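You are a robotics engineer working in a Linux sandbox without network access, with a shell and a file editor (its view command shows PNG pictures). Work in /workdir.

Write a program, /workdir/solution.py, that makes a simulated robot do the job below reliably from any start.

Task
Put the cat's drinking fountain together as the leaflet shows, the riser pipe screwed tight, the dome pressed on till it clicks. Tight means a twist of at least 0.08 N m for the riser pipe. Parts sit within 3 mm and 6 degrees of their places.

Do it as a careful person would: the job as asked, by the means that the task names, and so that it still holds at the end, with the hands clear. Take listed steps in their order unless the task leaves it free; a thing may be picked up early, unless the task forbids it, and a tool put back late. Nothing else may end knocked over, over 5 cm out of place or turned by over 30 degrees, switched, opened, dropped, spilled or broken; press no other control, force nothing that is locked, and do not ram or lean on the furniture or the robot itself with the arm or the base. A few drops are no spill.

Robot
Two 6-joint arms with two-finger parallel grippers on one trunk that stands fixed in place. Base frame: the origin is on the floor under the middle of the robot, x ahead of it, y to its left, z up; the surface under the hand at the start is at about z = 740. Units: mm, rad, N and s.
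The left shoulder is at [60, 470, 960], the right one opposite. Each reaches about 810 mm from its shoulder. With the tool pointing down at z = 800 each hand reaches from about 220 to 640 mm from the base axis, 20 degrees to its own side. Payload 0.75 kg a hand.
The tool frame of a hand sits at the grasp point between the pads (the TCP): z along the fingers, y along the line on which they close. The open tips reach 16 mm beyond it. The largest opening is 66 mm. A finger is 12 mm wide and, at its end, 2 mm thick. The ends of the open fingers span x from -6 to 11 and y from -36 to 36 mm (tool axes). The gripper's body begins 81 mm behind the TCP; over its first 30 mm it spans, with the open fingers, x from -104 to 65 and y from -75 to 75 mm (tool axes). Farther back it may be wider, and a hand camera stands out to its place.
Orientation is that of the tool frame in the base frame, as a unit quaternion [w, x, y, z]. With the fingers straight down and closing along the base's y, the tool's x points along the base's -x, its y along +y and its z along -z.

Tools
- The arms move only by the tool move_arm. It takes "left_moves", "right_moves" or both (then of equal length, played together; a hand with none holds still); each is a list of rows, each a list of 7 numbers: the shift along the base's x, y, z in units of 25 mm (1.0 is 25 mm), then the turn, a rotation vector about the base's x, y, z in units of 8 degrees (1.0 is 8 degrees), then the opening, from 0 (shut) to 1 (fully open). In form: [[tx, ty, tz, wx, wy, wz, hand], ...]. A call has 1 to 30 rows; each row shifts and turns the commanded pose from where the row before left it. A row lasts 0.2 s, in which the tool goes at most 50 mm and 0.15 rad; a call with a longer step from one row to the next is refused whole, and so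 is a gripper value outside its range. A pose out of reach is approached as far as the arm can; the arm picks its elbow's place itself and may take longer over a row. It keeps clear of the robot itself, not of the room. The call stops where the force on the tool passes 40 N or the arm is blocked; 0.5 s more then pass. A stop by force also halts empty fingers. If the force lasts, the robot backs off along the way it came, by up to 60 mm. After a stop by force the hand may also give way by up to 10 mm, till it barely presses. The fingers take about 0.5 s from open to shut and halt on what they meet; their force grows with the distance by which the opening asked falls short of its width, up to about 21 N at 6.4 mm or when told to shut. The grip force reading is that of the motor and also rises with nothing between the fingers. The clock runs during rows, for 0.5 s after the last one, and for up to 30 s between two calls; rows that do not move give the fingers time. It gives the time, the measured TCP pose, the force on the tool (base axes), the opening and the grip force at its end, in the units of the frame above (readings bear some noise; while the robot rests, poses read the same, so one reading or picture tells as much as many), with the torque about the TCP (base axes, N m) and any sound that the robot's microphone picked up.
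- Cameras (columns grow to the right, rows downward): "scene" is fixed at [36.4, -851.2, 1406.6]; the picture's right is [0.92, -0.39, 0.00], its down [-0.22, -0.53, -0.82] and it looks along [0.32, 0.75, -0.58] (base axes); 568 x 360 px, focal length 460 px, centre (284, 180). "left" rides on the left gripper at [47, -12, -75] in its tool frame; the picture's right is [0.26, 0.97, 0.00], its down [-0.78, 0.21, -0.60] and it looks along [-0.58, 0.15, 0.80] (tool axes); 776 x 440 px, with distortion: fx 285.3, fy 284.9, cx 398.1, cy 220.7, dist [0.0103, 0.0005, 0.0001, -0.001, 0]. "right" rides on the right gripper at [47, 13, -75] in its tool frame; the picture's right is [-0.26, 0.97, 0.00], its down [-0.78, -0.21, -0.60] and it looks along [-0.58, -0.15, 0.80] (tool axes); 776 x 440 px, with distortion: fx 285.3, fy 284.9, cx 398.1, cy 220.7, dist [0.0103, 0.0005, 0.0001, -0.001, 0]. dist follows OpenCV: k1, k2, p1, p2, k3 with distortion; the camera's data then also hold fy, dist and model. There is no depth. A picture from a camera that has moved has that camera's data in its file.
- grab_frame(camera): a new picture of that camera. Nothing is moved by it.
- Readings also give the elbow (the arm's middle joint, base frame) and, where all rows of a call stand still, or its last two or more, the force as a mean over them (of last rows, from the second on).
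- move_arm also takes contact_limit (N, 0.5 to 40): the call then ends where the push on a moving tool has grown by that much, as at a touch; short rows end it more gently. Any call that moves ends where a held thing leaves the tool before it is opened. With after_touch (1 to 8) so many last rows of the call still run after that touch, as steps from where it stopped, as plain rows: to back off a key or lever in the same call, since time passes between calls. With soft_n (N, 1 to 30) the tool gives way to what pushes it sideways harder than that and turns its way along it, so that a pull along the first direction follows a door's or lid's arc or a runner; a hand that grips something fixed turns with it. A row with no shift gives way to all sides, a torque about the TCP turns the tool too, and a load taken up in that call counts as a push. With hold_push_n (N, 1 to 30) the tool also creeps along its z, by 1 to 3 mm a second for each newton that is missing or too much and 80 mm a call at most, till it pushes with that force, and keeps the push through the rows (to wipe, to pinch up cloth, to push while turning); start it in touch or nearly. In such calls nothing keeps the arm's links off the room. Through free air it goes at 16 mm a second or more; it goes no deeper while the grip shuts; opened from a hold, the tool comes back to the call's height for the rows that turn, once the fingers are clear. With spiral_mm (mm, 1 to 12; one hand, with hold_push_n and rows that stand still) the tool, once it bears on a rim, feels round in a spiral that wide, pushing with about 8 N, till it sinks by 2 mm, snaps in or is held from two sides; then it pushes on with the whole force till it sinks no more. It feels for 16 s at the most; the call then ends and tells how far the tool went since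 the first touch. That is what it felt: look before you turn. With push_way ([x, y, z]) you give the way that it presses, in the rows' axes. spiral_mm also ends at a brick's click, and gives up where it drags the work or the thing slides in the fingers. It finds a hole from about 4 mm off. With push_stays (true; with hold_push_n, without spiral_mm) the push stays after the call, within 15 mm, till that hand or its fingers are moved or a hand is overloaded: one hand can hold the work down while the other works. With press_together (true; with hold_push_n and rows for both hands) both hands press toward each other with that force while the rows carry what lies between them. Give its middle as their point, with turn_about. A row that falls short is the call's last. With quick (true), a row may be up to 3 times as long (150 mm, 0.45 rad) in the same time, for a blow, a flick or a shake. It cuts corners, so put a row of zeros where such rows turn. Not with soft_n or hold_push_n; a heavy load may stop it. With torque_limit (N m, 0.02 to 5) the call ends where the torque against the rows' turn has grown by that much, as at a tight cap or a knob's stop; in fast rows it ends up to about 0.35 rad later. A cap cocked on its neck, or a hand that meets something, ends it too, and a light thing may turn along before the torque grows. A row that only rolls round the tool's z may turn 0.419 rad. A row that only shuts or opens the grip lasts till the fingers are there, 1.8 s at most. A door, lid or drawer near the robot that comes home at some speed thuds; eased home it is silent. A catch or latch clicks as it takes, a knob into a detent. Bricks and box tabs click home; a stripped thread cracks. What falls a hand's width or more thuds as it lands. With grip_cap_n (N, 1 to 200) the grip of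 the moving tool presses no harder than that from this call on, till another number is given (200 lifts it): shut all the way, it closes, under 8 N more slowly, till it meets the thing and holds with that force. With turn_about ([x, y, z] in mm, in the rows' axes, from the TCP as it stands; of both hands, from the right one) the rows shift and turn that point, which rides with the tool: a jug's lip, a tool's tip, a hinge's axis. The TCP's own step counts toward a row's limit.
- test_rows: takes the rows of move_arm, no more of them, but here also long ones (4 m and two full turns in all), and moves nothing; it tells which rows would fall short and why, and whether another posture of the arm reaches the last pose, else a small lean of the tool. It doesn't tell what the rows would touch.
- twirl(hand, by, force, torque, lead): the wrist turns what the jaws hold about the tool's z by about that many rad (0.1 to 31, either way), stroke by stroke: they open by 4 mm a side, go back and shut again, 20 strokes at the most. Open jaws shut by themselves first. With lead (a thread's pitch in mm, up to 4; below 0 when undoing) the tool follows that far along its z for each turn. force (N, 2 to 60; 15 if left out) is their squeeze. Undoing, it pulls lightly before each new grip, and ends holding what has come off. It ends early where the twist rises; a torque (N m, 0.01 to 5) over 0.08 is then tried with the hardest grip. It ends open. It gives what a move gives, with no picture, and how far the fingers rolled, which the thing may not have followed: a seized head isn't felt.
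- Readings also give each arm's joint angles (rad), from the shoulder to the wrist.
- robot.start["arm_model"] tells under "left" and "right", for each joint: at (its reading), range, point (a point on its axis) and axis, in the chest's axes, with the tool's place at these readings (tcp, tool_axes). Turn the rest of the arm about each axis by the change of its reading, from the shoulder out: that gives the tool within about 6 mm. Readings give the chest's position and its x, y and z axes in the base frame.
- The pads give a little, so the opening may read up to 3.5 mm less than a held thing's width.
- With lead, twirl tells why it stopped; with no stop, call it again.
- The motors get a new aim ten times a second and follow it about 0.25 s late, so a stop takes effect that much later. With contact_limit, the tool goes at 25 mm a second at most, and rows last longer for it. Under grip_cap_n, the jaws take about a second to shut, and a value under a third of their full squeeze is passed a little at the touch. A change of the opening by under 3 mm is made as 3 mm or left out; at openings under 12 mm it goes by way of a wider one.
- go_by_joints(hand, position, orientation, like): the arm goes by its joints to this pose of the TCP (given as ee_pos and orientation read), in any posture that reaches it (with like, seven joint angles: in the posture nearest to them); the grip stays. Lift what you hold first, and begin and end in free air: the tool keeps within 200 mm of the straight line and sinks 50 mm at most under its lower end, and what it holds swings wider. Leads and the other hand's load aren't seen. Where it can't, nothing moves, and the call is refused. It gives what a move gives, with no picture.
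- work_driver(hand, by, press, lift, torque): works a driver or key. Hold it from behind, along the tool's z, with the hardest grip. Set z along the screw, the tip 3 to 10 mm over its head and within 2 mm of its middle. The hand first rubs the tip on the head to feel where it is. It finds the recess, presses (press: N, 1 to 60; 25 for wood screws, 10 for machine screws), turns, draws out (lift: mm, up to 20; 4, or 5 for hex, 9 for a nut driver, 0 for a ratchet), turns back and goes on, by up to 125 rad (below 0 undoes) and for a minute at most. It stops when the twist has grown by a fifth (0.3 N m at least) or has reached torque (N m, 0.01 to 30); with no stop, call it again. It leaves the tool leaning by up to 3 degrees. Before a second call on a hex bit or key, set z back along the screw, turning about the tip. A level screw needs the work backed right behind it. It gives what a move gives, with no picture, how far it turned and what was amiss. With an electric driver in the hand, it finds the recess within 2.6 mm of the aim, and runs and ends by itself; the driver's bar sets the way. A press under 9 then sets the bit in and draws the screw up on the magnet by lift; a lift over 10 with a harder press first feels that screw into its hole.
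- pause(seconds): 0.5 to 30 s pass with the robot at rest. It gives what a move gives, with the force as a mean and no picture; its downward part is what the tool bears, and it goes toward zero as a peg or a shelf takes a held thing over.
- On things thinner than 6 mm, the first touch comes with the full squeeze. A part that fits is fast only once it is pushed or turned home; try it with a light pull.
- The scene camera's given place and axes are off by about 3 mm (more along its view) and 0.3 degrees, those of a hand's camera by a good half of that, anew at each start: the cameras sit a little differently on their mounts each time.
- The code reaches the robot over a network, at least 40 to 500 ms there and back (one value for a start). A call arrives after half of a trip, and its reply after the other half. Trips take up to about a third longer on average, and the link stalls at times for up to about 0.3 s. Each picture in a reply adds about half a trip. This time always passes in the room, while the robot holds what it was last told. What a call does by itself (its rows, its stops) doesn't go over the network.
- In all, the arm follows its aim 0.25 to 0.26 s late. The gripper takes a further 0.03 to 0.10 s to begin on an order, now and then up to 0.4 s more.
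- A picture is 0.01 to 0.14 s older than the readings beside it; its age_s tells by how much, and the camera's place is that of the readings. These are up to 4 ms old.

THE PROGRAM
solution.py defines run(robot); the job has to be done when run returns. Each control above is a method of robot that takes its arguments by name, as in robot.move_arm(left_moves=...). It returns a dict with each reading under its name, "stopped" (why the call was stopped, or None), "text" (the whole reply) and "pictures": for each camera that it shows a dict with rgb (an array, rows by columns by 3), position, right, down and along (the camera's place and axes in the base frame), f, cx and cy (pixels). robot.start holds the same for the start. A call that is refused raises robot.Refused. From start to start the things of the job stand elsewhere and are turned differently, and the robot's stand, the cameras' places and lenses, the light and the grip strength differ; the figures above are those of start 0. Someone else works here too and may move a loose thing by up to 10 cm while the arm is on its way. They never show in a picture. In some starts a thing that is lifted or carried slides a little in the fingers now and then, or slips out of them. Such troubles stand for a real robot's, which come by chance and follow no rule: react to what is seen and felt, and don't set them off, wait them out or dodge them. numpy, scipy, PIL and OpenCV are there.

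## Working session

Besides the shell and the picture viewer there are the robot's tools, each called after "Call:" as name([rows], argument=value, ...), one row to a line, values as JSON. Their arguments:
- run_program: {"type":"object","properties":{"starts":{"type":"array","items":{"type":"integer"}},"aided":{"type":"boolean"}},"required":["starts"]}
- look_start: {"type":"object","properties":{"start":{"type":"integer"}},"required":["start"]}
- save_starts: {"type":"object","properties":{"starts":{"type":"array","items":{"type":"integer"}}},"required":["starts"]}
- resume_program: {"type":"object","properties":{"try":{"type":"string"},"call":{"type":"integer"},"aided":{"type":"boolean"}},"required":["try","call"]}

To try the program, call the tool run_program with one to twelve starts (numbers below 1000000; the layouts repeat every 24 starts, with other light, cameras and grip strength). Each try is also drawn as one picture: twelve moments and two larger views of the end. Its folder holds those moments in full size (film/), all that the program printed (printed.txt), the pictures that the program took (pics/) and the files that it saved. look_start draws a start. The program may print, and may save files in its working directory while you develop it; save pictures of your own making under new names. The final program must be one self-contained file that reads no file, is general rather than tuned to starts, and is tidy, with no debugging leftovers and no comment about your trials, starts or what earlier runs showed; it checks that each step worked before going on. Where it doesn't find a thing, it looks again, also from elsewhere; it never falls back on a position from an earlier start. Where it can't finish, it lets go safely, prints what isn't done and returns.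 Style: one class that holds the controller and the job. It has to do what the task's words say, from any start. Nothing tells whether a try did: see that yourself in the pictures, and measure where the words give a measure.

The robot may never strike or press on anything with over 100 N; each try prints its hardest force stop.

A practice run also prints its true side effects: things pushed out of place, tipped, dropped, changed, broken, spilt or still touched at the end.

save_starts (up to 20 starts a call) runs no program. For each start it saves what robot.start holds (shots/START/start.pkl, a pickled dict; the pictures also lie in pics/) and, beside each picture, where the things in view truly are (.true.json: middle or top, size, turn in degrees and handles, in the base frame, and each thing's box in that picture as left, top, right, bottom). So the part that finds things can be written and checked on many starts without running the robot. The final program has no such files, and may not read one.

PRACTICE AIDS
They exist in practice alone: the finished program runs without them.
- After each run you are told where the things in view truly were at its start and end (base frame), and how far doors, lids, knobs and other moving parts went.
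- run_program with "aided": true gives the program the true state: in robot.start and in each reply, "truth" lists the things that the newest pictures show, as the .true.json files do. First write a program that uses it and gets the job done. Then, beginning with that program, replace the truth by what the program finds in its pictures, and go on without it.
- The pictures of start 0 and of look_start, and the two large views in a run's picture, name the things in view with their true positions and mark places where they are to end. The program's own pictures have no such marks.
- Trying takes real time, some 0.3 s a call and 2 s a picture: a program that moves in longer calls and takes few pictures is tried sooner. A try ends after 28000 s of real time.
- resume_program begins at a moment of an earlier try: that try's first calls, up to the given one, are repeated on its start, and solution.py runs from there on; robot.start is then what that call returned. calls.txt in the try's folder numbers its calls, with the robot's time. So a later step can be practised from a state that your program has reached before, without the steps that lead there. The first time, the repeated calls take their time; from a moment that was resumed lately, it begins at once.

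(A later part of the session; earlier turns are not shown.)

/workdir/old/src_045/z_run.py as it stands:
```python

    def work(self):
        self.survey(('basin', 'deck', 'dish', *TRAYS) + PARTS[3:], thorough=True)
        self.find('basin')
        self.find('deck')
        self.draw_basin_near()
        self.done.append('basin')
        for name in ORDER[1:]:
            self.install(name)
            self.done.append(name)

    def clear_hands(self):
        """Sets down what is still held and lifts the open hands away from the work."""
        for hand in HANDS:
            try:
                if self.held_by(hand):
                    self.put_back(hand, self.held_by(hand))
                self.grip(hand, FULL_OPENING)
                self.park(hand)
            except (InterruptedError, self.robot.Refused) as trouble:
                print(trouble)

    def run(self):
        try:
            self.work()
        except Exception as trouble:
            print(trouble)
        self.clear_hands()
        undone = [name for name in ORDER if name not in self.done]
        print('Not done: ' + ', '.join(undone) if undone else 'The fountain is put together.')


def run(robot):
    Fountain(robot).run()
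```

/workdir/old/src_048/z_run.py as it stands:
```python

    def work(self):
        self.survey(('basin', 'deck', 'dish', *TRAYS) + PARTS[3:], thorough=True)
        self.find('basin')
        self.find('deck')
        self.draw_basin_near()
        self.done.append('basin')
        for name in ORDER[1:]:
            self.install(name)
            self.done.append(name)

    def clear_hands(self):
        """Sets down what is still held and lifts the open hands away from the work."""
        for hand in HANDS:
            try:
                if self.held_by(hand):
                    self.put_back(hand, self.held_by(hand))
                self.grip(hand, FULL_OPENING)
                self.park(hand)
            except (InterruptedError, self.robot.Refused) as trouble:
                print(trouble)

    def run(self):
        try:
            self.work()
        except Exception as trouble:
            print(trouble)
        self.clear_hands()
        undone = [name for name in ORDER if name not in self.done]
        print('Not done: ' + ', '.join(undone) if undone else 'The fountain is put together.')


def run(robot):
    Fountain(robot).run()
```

View /workdir/pics/chk.png

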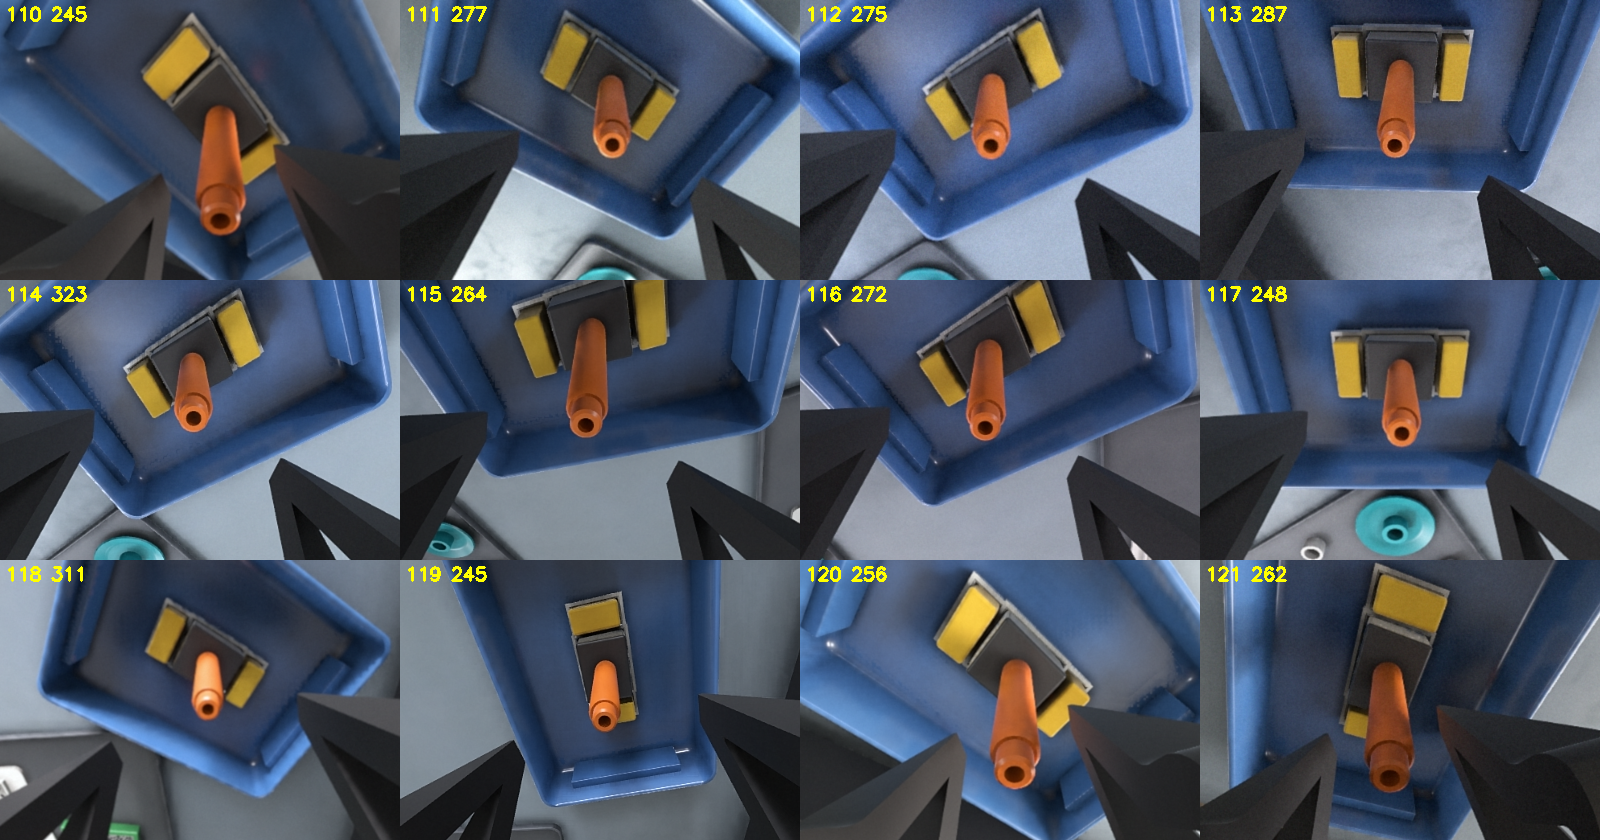

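View /workdir/runs/049_start118/film.png

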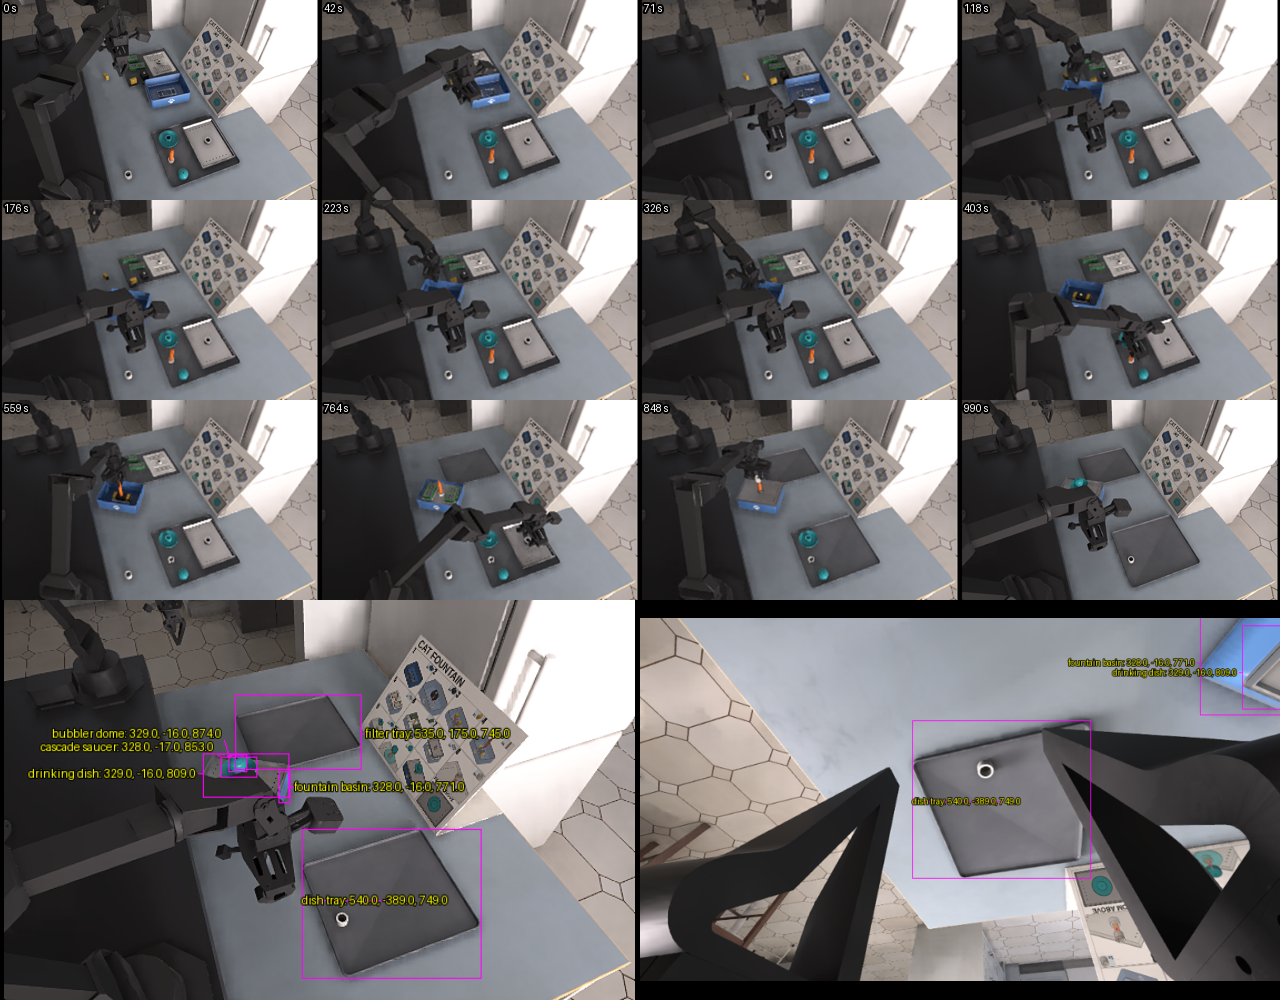

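Call:
run_program(starts=[122,123,124,125,126,127,128,129,130,131,132,133])

```text
start 122: the program ran to its end; ended at 849 s after 449 calls; force stops 0; side effects: none; picture: runs/050_start122/film.png
truly, at the start (base frame, mm): fountain basin middle [604.0, 37.0, 771.0], turned 157.0 degrees; water pump middle [535.0, 224.0, 764.0], turned -82.0 degrees; foam block middle [404.0, 260.0, 755.0], turned -45.0 degrees; foam block middle [467.0, 207.0, 759.0], turned -84.0 degrees; filter deck middle [653.0, 307.0, 752.0], turned -90.0 degrees; carbon filter middle [502.0, 400.0, 751.0], turned -93.0 degrees; carbon filter middle [502.0, 323.0, 751.0], turned -87.0 degrees; drinking dish middle [650.0, -273.0, 757.0], turned -90.0 degrees; spacer middle [516.0, -294.0, 755.0], turned 95.0 degrees; cascade saucer middle [498.0, -201.0, 753.0], turned -90.0 degrees; riser pipe middle [473.0, -295.0, 791.0], turned -90.0 degrees; bubbler dome middle [495.0, -365.0, 755.0], turned -90.0 degrees; filter tray middle [585.0, 307.0, 745.0], turned -90.0 degrees; dish tray middle [585.0, -273.0, 749.0], turned -90.0 degrees
truly, at the end (base frame, mm): fountain basin middle [343.0, 17.0, 771.0], turned 160.0 degrees; filter deck middle [344.0, 17.0, 790.0], turned 160.0 degrees; carbon filter middle [396.0, -3.0, 794.0], turned 160.0 degrees; carbon filter middle [292.0, 37.0, 794.0], turned -20.0 degrees; drinking dish middle [344.0, 18.0, 809.0], turned -20.0 degrees; cascade saucer middle [343.0, 16.0, 853.0], turned -73.0 degrees; riser pipe middle [343.0, 17.0, 826.0], turned 130.0 degrees; bubbler dome middle [344.0, 17.0, 874.0], turned -85.0 degrees; filter tray middle [585.0, 307.0, 745.0], turned -90.0 degrees; dish tray middle [585.0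, -273.0, 749.0], turned -90.0 degrees
The fountain is put together.

start 123: the program ran to its end; ended at 1006 s after 480 calls; force stops 0; side effects: none; picture: runs/050_start123/film.png
truly, at the start (base frame, mm): fountain basin middle [580.0, -70.0, 771.0], turned -76.0 degrees; water pump middle [494.0, 125.0, 764.0], turned -77.0 degrees; foam block middle [423.0, 152.0, 759.0], turned -91.0 degrees; foam block middle [427.0, 102.0, 759.0], turned -79.0 degrees; filter deck middle [604.0, 219.0, 752.0], turned -85.0 degrees; carbon filter middle [445.0, 297.0, 751.0], turned -88.0 degrees; carbon filter middle [452.0, 221.0, 751.0], turned -82.0 degrees; drinking dish middle [600.0, -373.0, 757.0], turned -90.0 degrees; spacer middle [483.0, -403.0, 755.0], turned -90.0 degrees; cascade saucer middle [448.0, -301.0, 753.0], turned -90.0 degrees; riser pipe middle [423.0, -395.0, 791.0], turned -90.0 degrees; bubbler dome middle [445.0, -465.0, 755.0], turned -90.0 degrees; filter tray middle [536.0, 212.0, 745.0], turned -85.0 degrees; dish tray middle [535.0, -373.0, 749.0], turned -90.0 degrees
truly, at the end (base frame, mm): fountain basin middle [306.0, 4.0, 771.0], turned -86.0 degrees; filter deck middle [306.0, 5.0, 790.0], turned -86.0 degrees; carbon filter middle [302.0, 60.0, 793.0], turned -86.0 degrees; carbon filter middle [309.0, -51.0, 794.0], turned -86.0 degrees; drinking dish middle [306.0, 5.0, 809.0], turned -86.0 degrees; cascade saucer middle [306.0, 4.0, 853.0], turned -55.0 degrees; riser pipe middle [306.0, 4.0, 826.0], turned 152.0 degrees; bubbler dome middle [306.0, 4.0, 874.0], turned -89.0 degrees; dish tray middle [535.0, -373.0, 749.0], turned -90.0 degrees; filter tray middle [536.0, 212.0, 745.0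], turned -85.0 degrees
The fountain is put together.

start 124: the program ran to its end; ended at 696 s after 341 calls; force stops 0; side effects: none; picture: runs/050_start124/film.png
truly, at the start (base frame, mm): fountain basin middle [587.0, -96.0, 771.0], turned 0.0 degrees; water pump middle [535.0, 124.0, 764.0], turned -82.0 degrees; foam block middle [521.0, 249.0, 759.0], turned 106.0 degrees; foam block middle [467.0, 107.0, 759.0], turned -84.0 degrees; filter deck middle [653.0, 207.0, 752.0], turned -90.0 degrees; carbon filter middle [502.0, 300.0, 751.0], turned -93.0 degrees; carbon filter middle [359.0, 166.0, 747.0], turned -19.0 degrees; drinking dish middle [650.0, -373.0, 757.0], turned -90.0 degrees; spacer middle [533.0, -403.0, 755.0], turned -90.0 degrees; cascade saucer middle [498.0, -301.0, 753.0], turned -90.0 degrees; riser pipe middle [473.0, -395.0, 791.0], turned -90.0 degrees; bubbler dome middle [495.0, -465.0, 755.0], turned -90.0 degrees; filter tray middle [585.0, 207.0, 745.0], turned -90.0 degrees; dish tray middle [585.0, -373.0, 749.0], turned -90.0 degrees
truly, at the end (base frame, mm): fountain basin middle [331.0, -12.0, 771.0], turned -9.0 degrees; filter deck middle [332.0, -12.0, 790.0], turned 170.0 degrees; carbon filter middle [502.0, 300.0, 751.0], turned -93.0 degrees; carbon filter middle [359.0, 166.0, 747.0], turned -19.0 degrees; drinking dish middle [650.0, -373.0, 757.0], turned -90.0 degrees; spacer middle [533.0, -403.0, 755.0], turned -90.0 degrees; cascade saucer middle [498.0, -301.0, 753.0], turned -90.0 degrees; riser pipe middle [332.0, -12.0, 826.0], turned 145.0 degrees; bubbler dome middle [495.0, -465.0, 755.0], turned -90.0 degrees; dish tray middle [585.0, -373.0, 749.0], turned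 -90.0 degrees; filter tray middle [585.0, 207.0, 745.0], turned -90.0 degrees
I can't find the deck
Not done: deck, filter 1, filter 2, dish, spacer, saucer, dome

start 125: the program ran to its end; ended at 992 s after 485 calls; force stops 0; side effects: none; picture: runs/050_start125/film.png
truly, at the start (base frame, mm): fountain basin middle [550.0, -3.0, 771.0], turned -91.0 degrees; water pump middle [485.0, 174.0, 764.0], turned -82.0 degrees; foam block middle [335.0, 217.0, 755.0], turned 140.0 degrees; foam block middle [417.0, 157.0, 759.0], turned -84.0 degrees; filter deck middle [603.0, 257.0, 752.0], turned -90.0 degrees; carbon filter middle [442.0, 347.0, 751.0], turned 78.0 degrees; carbon filter middle [452.0, 273.0, 751.0], turned -87.0 degrees; drinking dish middle [600.0, -323.0, 757.0], turned -90.0 degrees; spacer middle [483.0, -353.0, 755.0], turned -90.0 degrees; cascade saucer middle [448.0, -251.0, 753.0], turned -90.0 degrees; riser pipe middle [423.0, -345.0, 791.0], turned -90.0 degrees; bubbler dome middle [445.0, -415.0, 755.0], turned -90.0 degrees; filter tray middle [535.0, 257.0, 745.0], turned -90.0 degrees; dish tray middle [535.0, -323.0, 749.0], turned -90.0 degrees
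truly, at the end (base frame, mm): fountain basin middle [309.0, 5.0, 771.0], turned -89.0 degrees; filter deck middle [310.0, 6.0, 790.0], turned -89.0 degrees; carbon filter middle [311.0, -50.0, 794.0], turned 91.0 degrees; carbon filter middle [309.0, 61.0, 794.0], turned 90.0 degrees; drinking dish middle [310.0, 6.0, 809.0], turned -89.0 degrees; cascade saucer middle [309.0, 5.0, 853.0], turned -58.0 degrees; riser pipe middle [310.0, 6.0, 826.0], turned 123.0 degrees; dish tray middle [535.0, -323.0, 749.0], turned -90.0 degrees; filter tray middle [535.0, 257.0, 745.0], turned -90.0 degrees
The fountain is put together.

start 126: the program ran to its end; ended at 1012 s after 470 calls; force stops 0; side effects: none; picture: runs/050_start126/film.png
truly, at the start (base frame, mm): fountain basin middle [482.0, 11.0, 771.0], turned 0.0 degrees; water pump middle [485.0, 174.0, 764.0], turned -82.0 degrees; foam block middle [329.0, 179.0, 755.0], turned -5.0 degrees; foam block middle [417.0, 157.0, 759.0], turned -84.0 degrees; filter deck middle [603.0, 257.0, 752.0], turned -90.0 degrees; carbon filter middle [452.0, 350.0, 751.0], turned -93.0 degrees; carbon filter middle [452.0, 273.0, 751.0], turned -87.0 degrees; drinking dish middle [600.0, -323.0, 757.0], turned -90.0 degrees; spacer middle [222.0, -290.0, 751.0], turned -90.0 degrees; cascade saucer middle [448.0, -251.0, 753.0], turned -90.0 degrees; riser pipe middle [423.0, -345.0, 791.0], turned -90.0 degrees; bubbler dome middle [445.0, -415.0, 755.0], turned -90.0 degrees; dish tray middle [535.0, -323.0, 749.0], turned -90.0 degrees; filter tray middle [535.0, 257.0, 745.0], turned -90.0 degrees
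truly, at the end (base frame, mm): fountain basin middle [348.0, -2.0, 771.0], turned 1.0 degrees; filter deck middle [349.0, -1.0, 790.0], turned -179.0 degrees; carbon filter middle [294.0, -3.0, 794.0], turned -180.0 degrees; carbon filter middle [405.0, 0.0, 794.0], turned -179.0 degrees; drinking dish middle [349.0, -1.0, 809.0], turned 1.0 degrees; cascade saucer middle [349.0, -1.0, 853.0], turned -59.0 degrees; riser pipe middle [349.0, -1.0, 826.0], turned 117.0 degrees; bubbler dome middle [349.0, -1.0, 875.0], turned -89.0 degrees; dish tray middle [535.0, -323.0, 749.0], turned -90.0 degrees; filter tray middle [535.0, 257.0, 745.0], turned -90.0 degrees
The fountain is put together.

start 127: the program ran to its end; ended at 938 s after 432 calls; force stops 0; side effects: none; picture: runs/050_start127/film.png
truly, at the start (base frame, mm): fountain basin middle [506.0, -53.0, 771.0], turned -100.0 degrees; water pump middle [485.0, 124.0, 764.0], turned -82.0 degrees; foam block middle [308.0, 199.0, 755.0], turned -94.0 degrees; foam block middle [417.0, 107.0, 759.0], turned -84.0 degrees; filter deck middle [603.0, 207.0, 752.0], turned -90.0 degrees; carbon filter middle [452.0, 300.0, 751.0], turned -93.0 degrees; carbon filter middle [452.0, 223.0, 751.0], turned -87.0 degrees; drinking dish middle [600.0, -373.0, 757.0], turned -90.0 degrees; spacer middle [483.0, -403.0, 755.0], turned -90.0 degrees; cascade saucer middle [448.0, -301.0, 753.0], turned -90.0 degrees; riser pipe middle [423.0, -395.0, 791.0], turned -90.0 degrees; bubbler dome middle [445.0, -465.0, 755.0], turned -90.0 degrees; filter tray middle [535.0, 207.0, 745.0], turned -90.0 degrees; dish tray middle [535.0, -373.0, 749.0], turned -90.0 degrees
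truly, at the end (base frame, mm): fountain basin middle [307.0, -27.0, 771.0], turned -108.0 degrees; filter deck middle [308.0, -26.0, 790.0], turned -108.0 degrees; carbon filter middle [325.0, 26.0, 794.0], turned 72.0 degrees; carbon filter middle [291.0, -79.0, 794.0], turned -108.0 degrees; drinking dish middle [308.0, -26.0, 809.0], turned -108.0 degrees; spacer middle [308.0, -26.0, 833.0], turned -49.0 degrees; cascade saucer middle [307.0, -27.0, 853.0], turned -47.0 degrees; riser pipe middle [308.0, -26.0, 826.0], turned 127.0 degrees; bubbler dome middle [308.0, -26.0, 874.0], turned -67.0 degrees; dish tray middle [535.0, -373.0, 749.0], turned -90.0 degrees; filter tray middle [535.0, 207.0, 745.0], turned -90.0 degrees
The fountain is put together.

start 128: the program ran to its end; ended at 805 s after 432 calls; force stops 0; side effects: none; picture: runs/050_start128/film.png
truly, at the start (base frame, mm): fountain basin middle [561.0, -57.0, 771.0], turned 153.0 degrees; water pump middle [485.0, 124.0, 764.0], turned -82.0 degrees; foam block middle [287.0, 161.0, 755.0], turned 23.0 degrees; foam block middle [417.0, 107.0, 759.0], turned -84.0 degrees; filter deck middle [603.0, 207.0, 752.0], turned -90.0 degrees; carbon filter middle [452.0, 300.0, 751.0], turned -93.0 degrees; carbon filter middle [452.0, 223.0, 751.0], turned -87.0 degrees; drinking dish middle [600.0, -373.0, 757.0], turned -90.0 degrees; spacer middle [369.0, -402.0, 751.0], turned 111.0 degrees; cascade saucer middle [448.0, -301.0, 753.0], turned -90.0 degrees; riser pipe middle [423.0, -395.0, 791.0], turned -90.0 degrees; bubbler dome middle [445.0, -465.0, 755.0], turned -90.0 degrees; filter tray middle [535.0, 207.0, 745.0], turned -90.0 degrees; dish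 tray middle [535.0, -373.0, 749.0], turned -90.0 degrees
truly, at the end (base frame, mm): fountain basin middle [336.0, -7.0, 771.0], turned 153.0 degrees; filter deck middle [338.0, -7.0, 790.0], turned 153.0 degrees; carbon filter middle [289.0, 19.0, 794.0], turned 153.0 degrees; carbon filter middle [387.0, -32.0, 794.0], turned 153.0 degrees; drinking dish middle [338.0, -6.0, 809.0], turned -27.0 degrees; spacer middle [337.0, -7.0, 833.0], turned 167.0 degrees; cascade saucer middle [337.0, -7.0, 853.0], turned -57.0 degrees; riser pipe middle [337.0, -7.0, 826.0], turned 128.0 degrees; bubbler dome middle [337.0, -7.0, 874.0], turned -80.0 degrees; dish tray middle [535.0, -373.0, 749.0], turned -90.0 degrees; filter tray middle [535.0, 207.0, 745.0], turned -90.0 degrees
The fountain is put together.

start 129: the program ran to its end; ended at 840 s after 450 calls; force stops 0; side effects: none; picture: runs/050_start129/film.png
truly, at the start (base frame, mm): fountain basin middle [530.0, -67.0, 771.0], turned -88.0 degrees; water pump middle [485.0, 124.0, 764.0], turned -82.0 degrees; foam block middle [318.0, 170.0, 755.0], turned -120.0 degrees; foam block middle [417.0, 107.0, 759.0], turned -84.0 degrees; filter deck middle [603.0, 207.0, 752.0], turned -90.0 degrees; carbon filter middle [452.0, 300.0, 751.0], turned -93.0 degrees; carbon filter middle [472.0, 232.0, 751.0], turned -97.0 degrees; drinking dish middle [600.0, -373.0, 757.0], turned -90.0 degrees; spacer middle [472.0, -378.0, 755.0], turned 23.0 degrees; cascade saucer middle [448.0, -301.0, 753.0], turned -90.0 degrees; riser pipe middle [423.0, -395.0, 791.0], turned -90.0 degrees; bubbler dome middle [445.0, -465.0, 755.0], turned -90.0 degrees; dish tray middle [535.0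, -373.0, 749.0], turned -90.0 degrees; filter tray middle [535.0, 207.0, 745.0], turned -90.0 degrees
truly, at the end (base frame, mm): fountain basin middle [296.0, 15.0, 771.0], turned -79.0 degrees; filter deck middle [297.0, 16.0, 790.0], turned -79.0 degrees; carbon filter middle [307.0, -39.0, 794.0], turned -79.0 degrees; carbon filter middle [286.0, 70.0, 794.0], turned 101.0 degrees; drinking dish middle [297.0, 16.0, 809.0], turned -79.0 degrees; spacer middle [296.0, 15.0, 833.0], turned 64.0 degrees; cascade saucer middle [296.0, 15.0, 853.0], turned -55.0 degrees; riser pipe middle [296.0, 16.0, 826.0], turned 127.0 degrees; bubbler dome middle [296.0, 16.0, 874.0], turned 5.0 degrees; dish tray middle [535.0, -373.0, 749.0], turned -90.0 degrees; filter tray middle [535.0, 207.0, 745.0], turned -90.0 degrees
The fountain is put together.

start 130: the program ran to its end; ended at 1027 s after 503 calls; force stops 0; side effects: none; picture: runs/050_start130/film.png
truly, at the start (base frame, mm): fountain basin middle [559.0, -69.0, 771.0], turned 107.0 degrees; water pump middle [485.0, 124.0, 764.0], turned -82.0 degrees; foam block middle [280.0, 159.0, 755.0], turned 71.0 degrees; foam block middle [417.0, 107.0, 759.0], turned -84.0 degrees; filter deck middle [603.0, 207.0, 752.0], turned -90.0 degrees; carbon filter middle [452.0, 300.0, 751.0], turned -93.0 degrees; carbon filter middle [452.0, 223.0, 751.0], turned -87.0 degrees; drinking dish middle [600.0, -373.0, 757.0], turned -90.0 degrees; spacer middle [481.0, -391.0, 755.0], turned 57.0 degrees; cascade saucer middle [448.0, -301.0, 753.0], turned -90.0 degrees; riser pipe middle [423.0, -395.0, 791.0], turned -90.0 degrees; bubbler dome middle [445.0, -465.0, 755.0],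 turned -90.0 degrees; filter tray middle [535.0, 207.0, 745.0], turned -90.0 degrees
truly, at the end (base frame, mm): fountain basin middle [318.0, -8.0, 771.0], turned 144.0 degrees; filter deck middle [318.0, -7.0, 790.0], turned -36.0 degrees; carbon filter middle [273.0, 26.0, 794.0], turned 144.0 degrees; carbon filter middle [363.0, -40.0, 794.0], turned 144.0 degrees; drinking dish middle [318.0, -7.0, 809.0], turned -36.0 degrees; spacer middle [317.0, -8.0, 833.0], turned 108.0 degrees; cascade saucer middle [317.0, -8.0, 853.0], turned -36.0 degrees; riser pipe middle [318.0, -8.0, 826.0], turned 148.0 degrees; dish tray middle [535.0, -373.0, 749.0], turned -90.0 degrees; filter tray middle [535.0, 207.0, 745.0], turned -90.0 degrees
The fountain is put together.

start 131: the program ran to its end; ended at 892 s after 462 calls; force stops 0; side effects: none; picture: runs/050_start131/film.png
truly, at the start (base frame, mm): fountain basin middle [555.0, 20.0, 771.0], turned 53.0 degrees; water pump middle [485.0, 224.0, 764.0], turned -82.0 degrees; foam block middle [417.0, 308.0, 759.0], turned 12.0 degrees; foam block middle [417.0, 207.0, 759.0], turned -84.0 degrees; filter deck middle [603.0, 307.0, 752.0], turned -90.0 degrees; carbon filter middle [343.0, 397.0, 747.0], turned -156.0 degrees; carbon filter middle [278.0, 253.0, 747.0], turned -20.0 degrees; drinking dish middle [600.0, -273.0, 757.0], turned -90.0 degrees; spacer middle [483.0, -303.0, 755.0], turned -90.0 degrees; cascade saucer middle [448.0, -201.0, 753.0], turned -90.0 degrees; riser pipe middle [423.0, -295.0, 791.0], turned -90.0 degrees; bubbler dome middle [445.0, -365.0, 755.0], turned -90.0 degrees
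truly, at the end (base frame, mm): fountain basin middle [332.0, 2.0, 771.0], turned 49.0 degrees; filter deck middle [332.0, 3.0, 790.0], turned -131.0 degrees; carbon filter middle [368.0, 45.0, 794.0], turned -130.0 degrees; carbon filter middle [296.0, -39.0, 794.0], turned -131.0 degrees; drinking dish middle [332.0, 3.0, 809.0], turned -131.0 degrees; spacer middle [332.0, 3.0, 833.0], turned -42.0 degrees; cascade saucer middle [331.0, 2.0, 853.0], turned -71.0 degrees; riser pipe middle [332.0, 3.0, 826.0], turned 117.0 degrees; bubbler dome middle [332.0, 3.0, 874.0], turned -100.0 degrees; filter tray middle [535.0, 307.0, 745.0], turned -90.0 degrees; dish tray middle [535.0, -273.0, 749.0], turned -90.0 degrees
The fountain is put together.

start 132: the program ran to its end; ended at 988 s after 463 calls; force stops 0; side effects: none; picture: runs/050_start132/film.png
truly, at the start (base frame, mm): fountain basin middle [590.0, -81.0, 771.0], turned -112.0 degrees; water pump middle [535.0, 124.0, 764.0], turned -82.0 degrees; foam block middle [404.0, 217.0, 755.0], turned -176.0 degrees; foam block middle [467.0, 107.0, 759.0], turned -84.0 degrees; filter deck middle [653.0, 207.0, 752.0], turned -90.0 degrees; carbon filter middle [502.0, 300.0, 751.0], turned -93.0 degrees; carbon filter middle [502.0, 223.0, 751.0], turned -87.0 degrees; drinking dish middle [650.0, -373.0, 757.0], turned -90.0 degrees; spacer middle [533.0, -403.0, 755.0], turned -90.0 degrees; cascade saucer middle [498.0, -301.0, 753.0], turned -90.0 degrees; riser pipe middle [473.0, -395.0, 791.0], turned -90.0 degrees; bubbler dome middle [495.0, -465.0, 755.0], turned -90.0 degrees; dish tray middle [585.0, -373.0, 749.0], turned -90.0 degrees; filter tray middle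 [585.0, 207.0, 745.0], turned -90.0 degrees
truly, at the end (base frame, mm): fountain basin middle [323.0, -9.0, 771.0], turned -113.0 degrees; filter deck middle [323.0, -8.0, 790.0], turned -113.0 degrees; carbon filter middle [346.0, 42.0, 794.0], turned 67.0 degrees; carbon filter middle [301.0, -59.0, 794.0], turned -113.0 degrees; drinking dish middle [323.0, -8.0, 809.0], turned -113.0 degrees; cascade saucer middle [323.0, -9.0, 853.0], turned -54.0 degrees; riser pipe middle [323.0, -9.0, 826.0], turned 123.0 degrees; bubbler dome middle [323.0, -9.0, 874.0], turned 17.0 degrees; dish tray middle [585.0, -373.0, 749.0], turned -90.0 degrees; filter tray middle [585.0, 207.0, 745.0], turned -90.0 degrees
The fountain is put together.

start 133: the program ran to its end; ended at 966 s after 476 calls; force stops 0; side effects: none; picture: runs/050_start133/film.png
truly, at the start (base frame, mm): fountain basin middle [595.0, 98.0, 771.0], turned -97.0 degrees; water pump middle [535.0, 274.0, 764.0], turned -82.0 degrees; foam block middle [350.0, 322.0, 755.0], turned 117.0 degrees; foam block middle [467.0, 257.0, 759.0], turned -84.0 degrees; filter deck middle [653.0, 357.0, 752.0], turned -90.0 degrees; carbon filter middle [502.0, 450.0, 751.0], turned -93.0 degrees; carbon filter middle [502.0, 373.0, 751.0], turned -87.0 degrees; drinking dish middle [650.0, -223.0, 757.0], turned -90.0 degrees; spacer middle [533.0, -253.0, 755.0], turned -90.0 degrees; cascade saucer middle [498.0, -151.0, 753.0], turned -90.0 degrees; riser pipe middle [473.0, -245.0, 791.0], turned -90.0 degrees; bubbler dome middle [495.0, -315.0, 755.0], turned -90.0 degrees; dish tray middle [585.0, -223.0, 749.0], turned -90.0 degrees; filter tray middle [585.0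, 357.0, 745.0], turned -90.0 degrees
truly, at the end (base frame, mm): fountain basin middle [331.0, 18.0, 771.0], turned -99.0 degrees; filter deck middle [331.0, 18.0, 790.0], turned -99.0 degrees; carbon filter middle [340.0, 72.0, 793.0], turned -99.0 degrees; carbon filter middle [322.0, -37.0, 794.0], turned -99.0 degrees; drinking dish middle [331.0, 18.0, 809.0], turned -99.0 degrees; cascade saucer middle [331.0, 18.0, 853.0], turned -69.0 degrees; riser pipe middle [331.0, 17.0, 826.0], turned 137.0 degrees; bubbler dome middle [331.0, 18.0, 874.0], turned -96.0 degrees; filter tray middle [585.0, 357.0, 745.0], turned -90.0 degrees; dish tray middle [585.0, -223.0, 749.0], turned -90.0 degrees
The fountain is put together.
```

```bash
cd /workdir; md5sum solution.py; ls runs/050_start124; cat runs/050_start124/printed.txt; wc -l src/*.py; tail -40 runs/050_start124/calls.txt
```

```text
32652b2dd8c81457d6f5e942ba65abef  solution.py
calls.txt
film
film.png
pics
printed.txt
solution.py
I can't find the deck
Not done: deck, filter 1, filter 2, dish, spacer, saucer, dome
  179 src/a_geometry.py
  153 src/b_shapes.py
  253 src/c_vision.py
  358 src/k_class.py
  145 src/m_motion.py
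  154 src/p_job.py
  298 src/q_parts.py
   36 src/z_run.py
 1576 total
302 616.2 s grab_frame
303 621.1 s move_arm
304 623.2 s move_arm
305 623.4 s grab_frame
306 626.4 s move_arm
307 626.6 s grab_frame
308 629.8 s move_arm
309 630.0 s grab_frame
310 633.7 s move_arm
311 633.9 s grab_frame
312 638.4 s move_arm
313 640.7 s move_arm
314 640.9 s grab_frame
315 645.0 s move_arm
316 645.2 s grab_frame
317 649.2 s move_arm
318 649.4 s grab_frame
319 652.5 s move_arm
320 652.7 s grab_frame
321 656.5 s move_arm
322 656.7 s grab_frame
323 660.6 s move_arm
324 660.8 s grab_frame
325 665.6 s move_arm
326 667.8 s move_arm
327 668.0 s grab_frame
328 672.1 s move_arm
329 672.2 s grab_frame
330 676.2 s move_arm
331 676.3 s grab_frame
332 679.6 s move_arm
333 679.8 s grab_frame
334 683.9 s move_arm
335 684.0 s grab_frame
336 687.8 s move_arm
337 687.9 s grab_frame
338 690.0 s move_arm
339 691.5 s move_arm
340 692.4 s move_arm
341 695.7 s move_arm
```

```bash
cd /workdir; cat src/q_parts.py src/z_run.py
```

```text
    # ------------------------------------------------------------------------------------------- parts

    def plan_grip(self, name):
        """The easiest hand, hold and seat for a part that leave the fingers room at both ends."""
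        thing = self.things[name]
        task, start, base = thing.task, self.where(name), self.where(thing.task.on)
        taken = [self.things[other].seat[:3, 3] for other in self.done if self.things[other].task is task]
        seats = [upright(*place, turn) for place in task.seats if not any(np.allclose(place, other) for other in taken)
                 for turn in (ROUND[::2] if thing.shape.is_round else (0, np.pi))]
        ways = []
        for hand, yaw, lean in product(HANDS, task.yaws, task.leans):
            grip = upright(0, 0, thing.higher, yaw) @ pointing_down(task.hold, 0, lean) @ pose(-PAD)
            if self.reaches(hand, start @ grip, .03) and self.reaches(hand, raised(start @ grip, 25), .01):
                q = self.joints_for(hand, start @ grip)
                failures = sum(np.linalg.norm(difference(start @ grip, T)[3:]) < .4 for T in thing.failed)
                for seat in seats:
                    if all(self.reaches(hand, raised(base @ seat @ grip, h), .03) for h in (0, task.gates[0].height + 20)):
                        r = self.joints_for(hand, base @ seat @ grip)
                        cost = (60 * abs(lean - task.leans[0]) + 20 * (lean < task.leans[0]) + 10 * failures
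                                + sum(3 * abs(joints[5]) + 10 * abs(joints[3]) + 10 / joints[2] for joints in (q, r)))
                        ways.append(Record(cost=cost, hand=hand, grip=grip, seat=seat))
        best, barred = None, []
        for way in sorted(ways, key=lambda way: way.cost):
            if best and way.cost > best.cost:
                break
            room = self.room(start @ way.grip, task.width + 8, [name])
            way.opening = task.width + np.clip(2 * room, 8, 16)
            way.cost += 8 * max(0, 5 - min(room, self.room(base @ way.seat @ way.grip, task.width + 6, [name])))
            if best and way.cost >= best.cost or any(way.grip is grip for grip in barred):
                continue
            if start[0, 3] < BASE_FRONT + 160 and self.meets_body(way.hand, start @ way.grip):
                barred.append(way.grip)
            else:
                best = way
        if not best:
            raise InterruptedError(f"I can't reach the {name}")
        return best

    def look_ahead(self, name):
        """Sights the work with the empty hand, if the other hand saw it last or the part will hide the pipe."""
        way = self.plan_grip(name)
        if way.hand != self.witness:
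            self.loosen('basin', [5, 5, 0, 0, 0, .02])
        elif name not in TRAYS.values():
            return
        self.things[name].seat, self.arms[way.hand].opening = way.seat, FULL_OPENING
        T = self.seat(name, self.things[name].task.gates[0].height + 10) @ way.grip
        for height in (903, 940, 970):
            self.travel(way.hand, within_reach(way.hand, raised(T, height - T[2, 3])))
            if self.sight(way.hand, 'pipe' if 'pipe' in self.done else 'basin'):
                return
        self.forget('basin')
        self.find('basin')
        self.draw_basin_near()

    def pick(self, name):
        """Takes a part up and sees how it lies in the fingers; gives the hand, or None if that failed."""
        thing = self.things[name]
        self.find(name)
        self.look_ahead(name)
        self.witness = None
        way = self.approach(name, self.plan_grip)
        hand, thing.seat = way.hand, way.seat
        if not self.take_hold(name, way, thing.task.width - thing.task.give, thing.task.force):
            if self.arms[hand].gap > thing.task.width:
                thing.higher = 2.5 - thing.higher
            thing.failed.append(self.tool(hand))
            self.let_go(hand, way.opening)
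            return None
        held = inverse(self.tool(hand)) @ self.where(name)
        held[1, 3] = 0
        if name == 'pipe' and not self.known('socket'):
            self.attach('socket', None, self.where(name), np.zeros(6))
        thing.home = self.where(name) if thing.parent is None else thing.home
        self.attach(name, hand, self.tool(hand) @ held, [1, 1, 1, .015, .015, .015])
        self.move(hand, within_reach(hand, raised(self.tool(hand), 25), 592), step=8, free=False)
        self.move(hand, within_reach(hand, raised(self.tool(hand), 30)), step=15)
        self.sight(hand, name)
        return hand

    def seat(self, name, height=0.):
        """Where a part belongs, or so far above it; what goes over the pipe follows the pipe."""
        thing = self.things[name]
        T = raised(self.where(thing.task.on) @ thing.seat, height)
        if thing.shape.bore:
            pipe = self.where('pipe')
            T[:2, 3] = transform(pipe, (0, 0, min(T[2, 3] - pipe[2, 3], 95)))[:2]
        return T

    def offset_from_seat(self, name):
        """The twist from a part's seat to where it is."""
        T = self.where(name)
        height = T[2, 3] - self.seat(name)[2, 3]
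        return difference(T, self.seat(name, height)) + [0, 0, height, 0, 0, 0]

    def holding(self, name, height, aside=(0, 0)):
        """The tool's pose that has a held part so far above its seat."""
        return pose((*aside, 0)) @ self.seat(name, height) @ inverse(self.things[name].offset)

    def line_up(self, hand, name, height, aside):
        """Holds a part over its seat, by sight."""
        for _ in range(4):
            self.move(hand, self.holding(name, height, aside), step=6)
            self.loosen(name, .6 * SLIP_SPREAD)
            self.sight(hand, name)
            miss = self.offset_from_seat(name)
            if np.linalg.norm(miss[:2] - aside) < 1.5 and np.linalg.norm(miss[3:]) < .015:
                break

    def tipped(self, name, gate, side, height, inset=0., share=1.):
        """The tool's pose that has a held part's corner on that side lowest, so far above its place and inward of it."""
        corner = np.r_[side * gate.corner, 0]
        turn = share * np.r_[(side * gate.tilt)[::-1] * [-1, 1], 0]
        T = self.seat(name, height) @ pose(corner - inset * np.r_[side, 0], rot(turn)) @ pose(-corner)
        return T @ inverse(self.things[name].offset)

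    def tuck(self, hand, name, gate, attempt):
        """Dips one corner of a held part into a close fit, slides it up to the side and rights it."""
        def ease(side):
            T = self.tipped(name, gate, side, gate.height, gate.inset)
            return (min(self.room(T, self.arms[hand].gap, [name]), 3) + 10 * self.reaches(hand, T, .03)
                    + self.joints_for(hand, T)[2] + .03 * (seat[:2, 3] @ seat[:2, :2] @ side))

        seat = self.things[name].seat
        side = sorted(np.sign(gate.corner) * list(product((1, -1), repeat=2)), key=ease)[-1 - attempt % 2]
        push = self.level_push(hand, 1.4 * np.sign(gate.inset) * self.seat(name)[:3, :2] @ side)
        low, beyond = gate.height - gate.dip, gate.beyond * (1 + attempt / 4)
        self.settle(hand, self.tipped(name, gate, side, gate.height + 6, gate.inset))
        self.watch(hand, name)
        self.move(hand, self.tipped(name, gate, side, low, gate.inset), step=3, free=False)
        self.move(hand, self.tipped(name, gate, side, low, -beyond), step=2, free=False, push=push)
        self.move(hand, self.tipped(name, gate, side, low - .5, -beyond / 2, 0), step=5, free=False, push=push)

    def watch(self, hand, name):
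        """Sees how a held part lies now, and where the basin stands."""
        self.loosen(name, SLIP_SPREAD)
        self.loosen('basin', [.3, .3, 0, 0, 0, .003])
        return self.sight(hand, name)

    def lower_past(self, hand, name, gate):
        """Gets a held part past a height at which it may catch."""
        for attempt, way in enumerate([(0, 0), (0, 0), (1, 0), (-1, 0), (0, 1), (0, -1)]):
            aside = gate.play * self.seat(name)[:2, :2] @ way
            if gate.inset:
                self.tuck(hand, name, gate, attempt)
            else:
                self.line_up(hand, name, gate.height + (gate.back - 1 if attempt else 5), aside)
            self.move(hand, self.holding(name, max(gate.past - 6, -3), aside), step=3, free=False)
            self.watch(hand, name)
            miss = self.offset_from_seat(name)
            highest_edge = miss[2] + np.abs(miss[3:] @ self.seat(name)[:3, :2]) @ gate.corner[::-1]
            if highest_edge + max(0, np.linalg.norm(miss[:2]) - 3) < gate.past:
                return True
            self.move(hand, raised(self.tool(hand), gate.back), step=3, free=False)
        return False

    def put(self, hand, name):
        """Carries a held part over and lowers it onto its seat."""
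        gates = self.things[name].task.gates
        self.travel(hand, self.holding(name, gates[0].height + 20))
        self.watch(hand, name)
        if name not in TRAYS.values() and not set(self.seen) & set(self.done):
            return False
        if not all(self.lower_past(hand, name, gate) for gate in gates):
            return False
        if name != 'pipe':
            self.move(hand, self.holding(name, -3), step=4, free=False)
        return True

    def twist(self, hand, pads, rolls, load=0.):
        """Rolls the hand about its pads on to these angles, bearing down; gives the mean of the twist read at each."""
        readings = []
        for roll in rolls:
            goal = raised(pads, -roll * PITCH / 6.28 - .6 * load) @ upright(0, 0, 0, roll) @ pose(-PAD)
            self.move(hand, goal, step=20, free=False, push=(0, 0, -load))
            readings.append(-self.tool(hand)[:3, 2] @ self.reply[hand + '_wrist_torque'])
        return np.mean(readings)

    def wind_back(self, hand):
        """Brings the open fingers round the pipe with the wrist turned back; gives the pose at which the pads are to grip."""
        self.grip(hand, 40)
        for _ in range(3):
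            pads = pointing_down(transform(self.where('pipe'), TASKS['pipe'].hold))
            pads = pads @ upright(0, 0, 0, -2.4 - self.joints_for(hand, pads @ pose((0, 0, -PAD[2])))[5])
            self.move(hand, pads @ upright(0, 0, 0, -.4) @ pose(-PAD))
            self.loosen('pipe', [.3, .3, 1, .01, .01, 0])
            if not self.sight(hand, 'pipe'):
                return None
            miss = transform(self.where('pipe'), TASKS['pipe'].hold) - transform(self.tool(hand), PAD)
            if (np.abs(miss) < (2, 2, 3)).all():
                break
        return pads

    def screw(self, hand):
        """Turns the pipe till two strokes running find it tight, in a grip that slips before the thread would strip."""
        pipe = self.where('pipe')
        if self.held_by(hand):
            self.twist(hand, self.holding('pipe', 3) @ pose(PAD), [1, 2], BEARING)
        self.attach('pipe', 'pump', pipe, [1, 1, 1, .02, .02, .02])
        steps, friction, force, tight = .1 * np.arange(1, 6), [], 16, 0
        for _ in range(10):
            pads = self.wind_back(hand)
            if pads is None:
                return False
            friction.append(self.twist(hand, pads, steps[::2] - .5))
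            self.grip(hand, 0, force)
            axis = transform(self.where('basin'), (0, 0, 120))[:2]
            pads[:3, 3] = *(axis + np.clip(pads[:2, 3] - axis, -1, 1)), transform(self.tool(hand), PAD)[2]
            twist = 0
            for roll in takewhile(lambda _: self.arms[hand].gap > 13, np.arange(1, 5) * 1.15):
                if self.twist(hand, pads, [roll], BEARING) > np.mean(friction) + .07:
                    twist = self.twist(hand, pads, roll + steps, BEARING) - np.mean(friction)
                    if twist > TIGHT:
                        force += 2
                        break
            tight = tight + 1 if twist > TIGHT + .025 else 0
            if tight == 2:
                return True
        return False

    def press(self, hand, name):
        """Presses on the dome with the shut fingertips, harder and harder, till it clicks."""
        yaw = yaw_of(self.tool(hand)) + np.pi
        touch = pointing_down(transform(self.where(name), (0, 0, 22)), yaw) @ pose((-PAD[0], 0, -TIP))
        self.arms[hand].opening = 0
        self.move(hand, raised(touch, 15), step=8)
        self.move(hand, raised(touch, 4), step=4)
        self.move(hand, touch, step=3, free=False)
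        for force in (10, 16, 21, 26, 30, 30):
            if not self.clicked:
                self.take_readings(self.robot.move_arm(**{hand + '_moves': [[0] * 7] * 8}, hold_push_n=force))
        self.move(hand, raised(touch, 50), step=8)

    def release(self, hand, name):
        """Leaves a part on what bears it."""
        thing = self.things[name]
        self.attach(name, thing.task.on, self.where(name), [1, 1, 1, .02, .02, .02])
        self.loosen('basin', [.5, .5, 0, 0, 0, .004])
        if thing.shape.bore:
            self.loosen('pipe', [.3, .3, .1, .01, .01, 0])
        self.let_go(hand, min(thing.task.width + 7, FULL_OPENING))

    def put_back(self, hand, name):
        """Stands a held part where it was taken from."""
        thing = self.things[name]
        self.travel(hand, raised(thing.home @ inverse(thing.offset), 20))
        self.watch(hand, name)
        self.move(hand, raised(thing.home @ inverse(thing.offset), -2), step=4, free=False)
        self.attach(name, None, thing.home, [2, 2, .3, .002, .002, .03])
        self.let_go(hand, min(thing.task.width + 12, FULL_OPENING))

    def seated(self, hand, name):
        """Whether a part that was let go is seen in its place."""
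        self.arms[hand].opening = FULL_OPENING
        for rise in (25, 40):
            self.move(hand, within_reach(hand, raised(self.tool(hand), rise)))
            if self.sight(hand, name):
                thing, miss, self.witness = self.things[name], self.offset_from_seat(name), hand
                if (np.linalg.norm(miss[:2]) < 2.8 and -6 < miss[2] < 3 + 2 * (name in ('pump', 'dome'))
                        and np.linalg.norm(miss[3:5]) < min(.1, 2 / thing.shape.radius) and abs(miss[5]) < .09
                        and (self.seen[name] > .8 or 'foam' not in name)):
                    self.attach(name, thing.parent, raised(self.where(name), -miss[2]), [.7, .7, .2, .01, .01, .01])
                    return True
                self.loosen(name, [1, 1, 1, .02, .02, .02])
        return False

    def fit_in(self, name):
        """One go at a part, from where it lies to its place; tells whether it is fitted."""
        if name == 'pipe' and self.things[name].parent == 'pump' and np.abs(self.offset_from_seat(name)[:3]).max() < 6:
            hand = self.approach(name, self.plan_grip).hand
        else:
            hand = self.pick(name)
            if not hand:
                return False
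            self.clicked = False
            if not self.put(hand, name):
                self.put_back(hand, name)
                return False
        tight = name != 'pipe' or self.screw(hand)
        self.release(hand, name)
        if not self.seated(hand, name):
            return False
        if name == 'dome' and not self.clicked:
            self.press(hand, name)
            return self.seated(hand, name) and self.clicked
        return tight

    def install(self, name):
        """Goes at a part till it is fitted; one that slips or is out of reach is sought anew."""
        for _ in range(4):
            try:
                if self.fit_in(name):
                    return
            except InterruptedError as setback:
                print(setback)
                self.forget(name)
        raise RuntimeError(f"I can't fit the {name}")

    # --------------------------------------------------------------------------------------- whole job

    def work(self):
        """Finds the parts, draws the basin near and fits the parts in the leaflet's order."""
        self.survey(('basin', 'deck', 'dish', *TRAYS) + PARTS[3:], thorough=True)
        self.find('basin')
        self.find('deck')
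        self.draw_basin_near()
        self.done.append('basin')
        for name in ORDER[1:]:
            self.install(name)
            self.done.append(name)

    def clear_hands(self):
        """Sets down what is still held and lifts the open hands away from the work."""
        for hand in HANDS:
            try:
                if self.held_by(hand):
                    self.put_back(hand, self.held_by(hand))
                self.grip(hand, FULL_OPENING)
                self.park(hand)
            except (InterruptedError, self.robot.Refused) as trouble:
                print(trouble)

    def run(self):
        try:
            self.work()
        except Exception as trouble:
            print(trouble)
        self.clear_hands()
        undone = [name for name in ORDER if name not in self.done]
        print('Not done: ' + ', '.join(undone) if undone else 'The fountain is put together.')


def run(robot):
    Fountain(robot).run()
```

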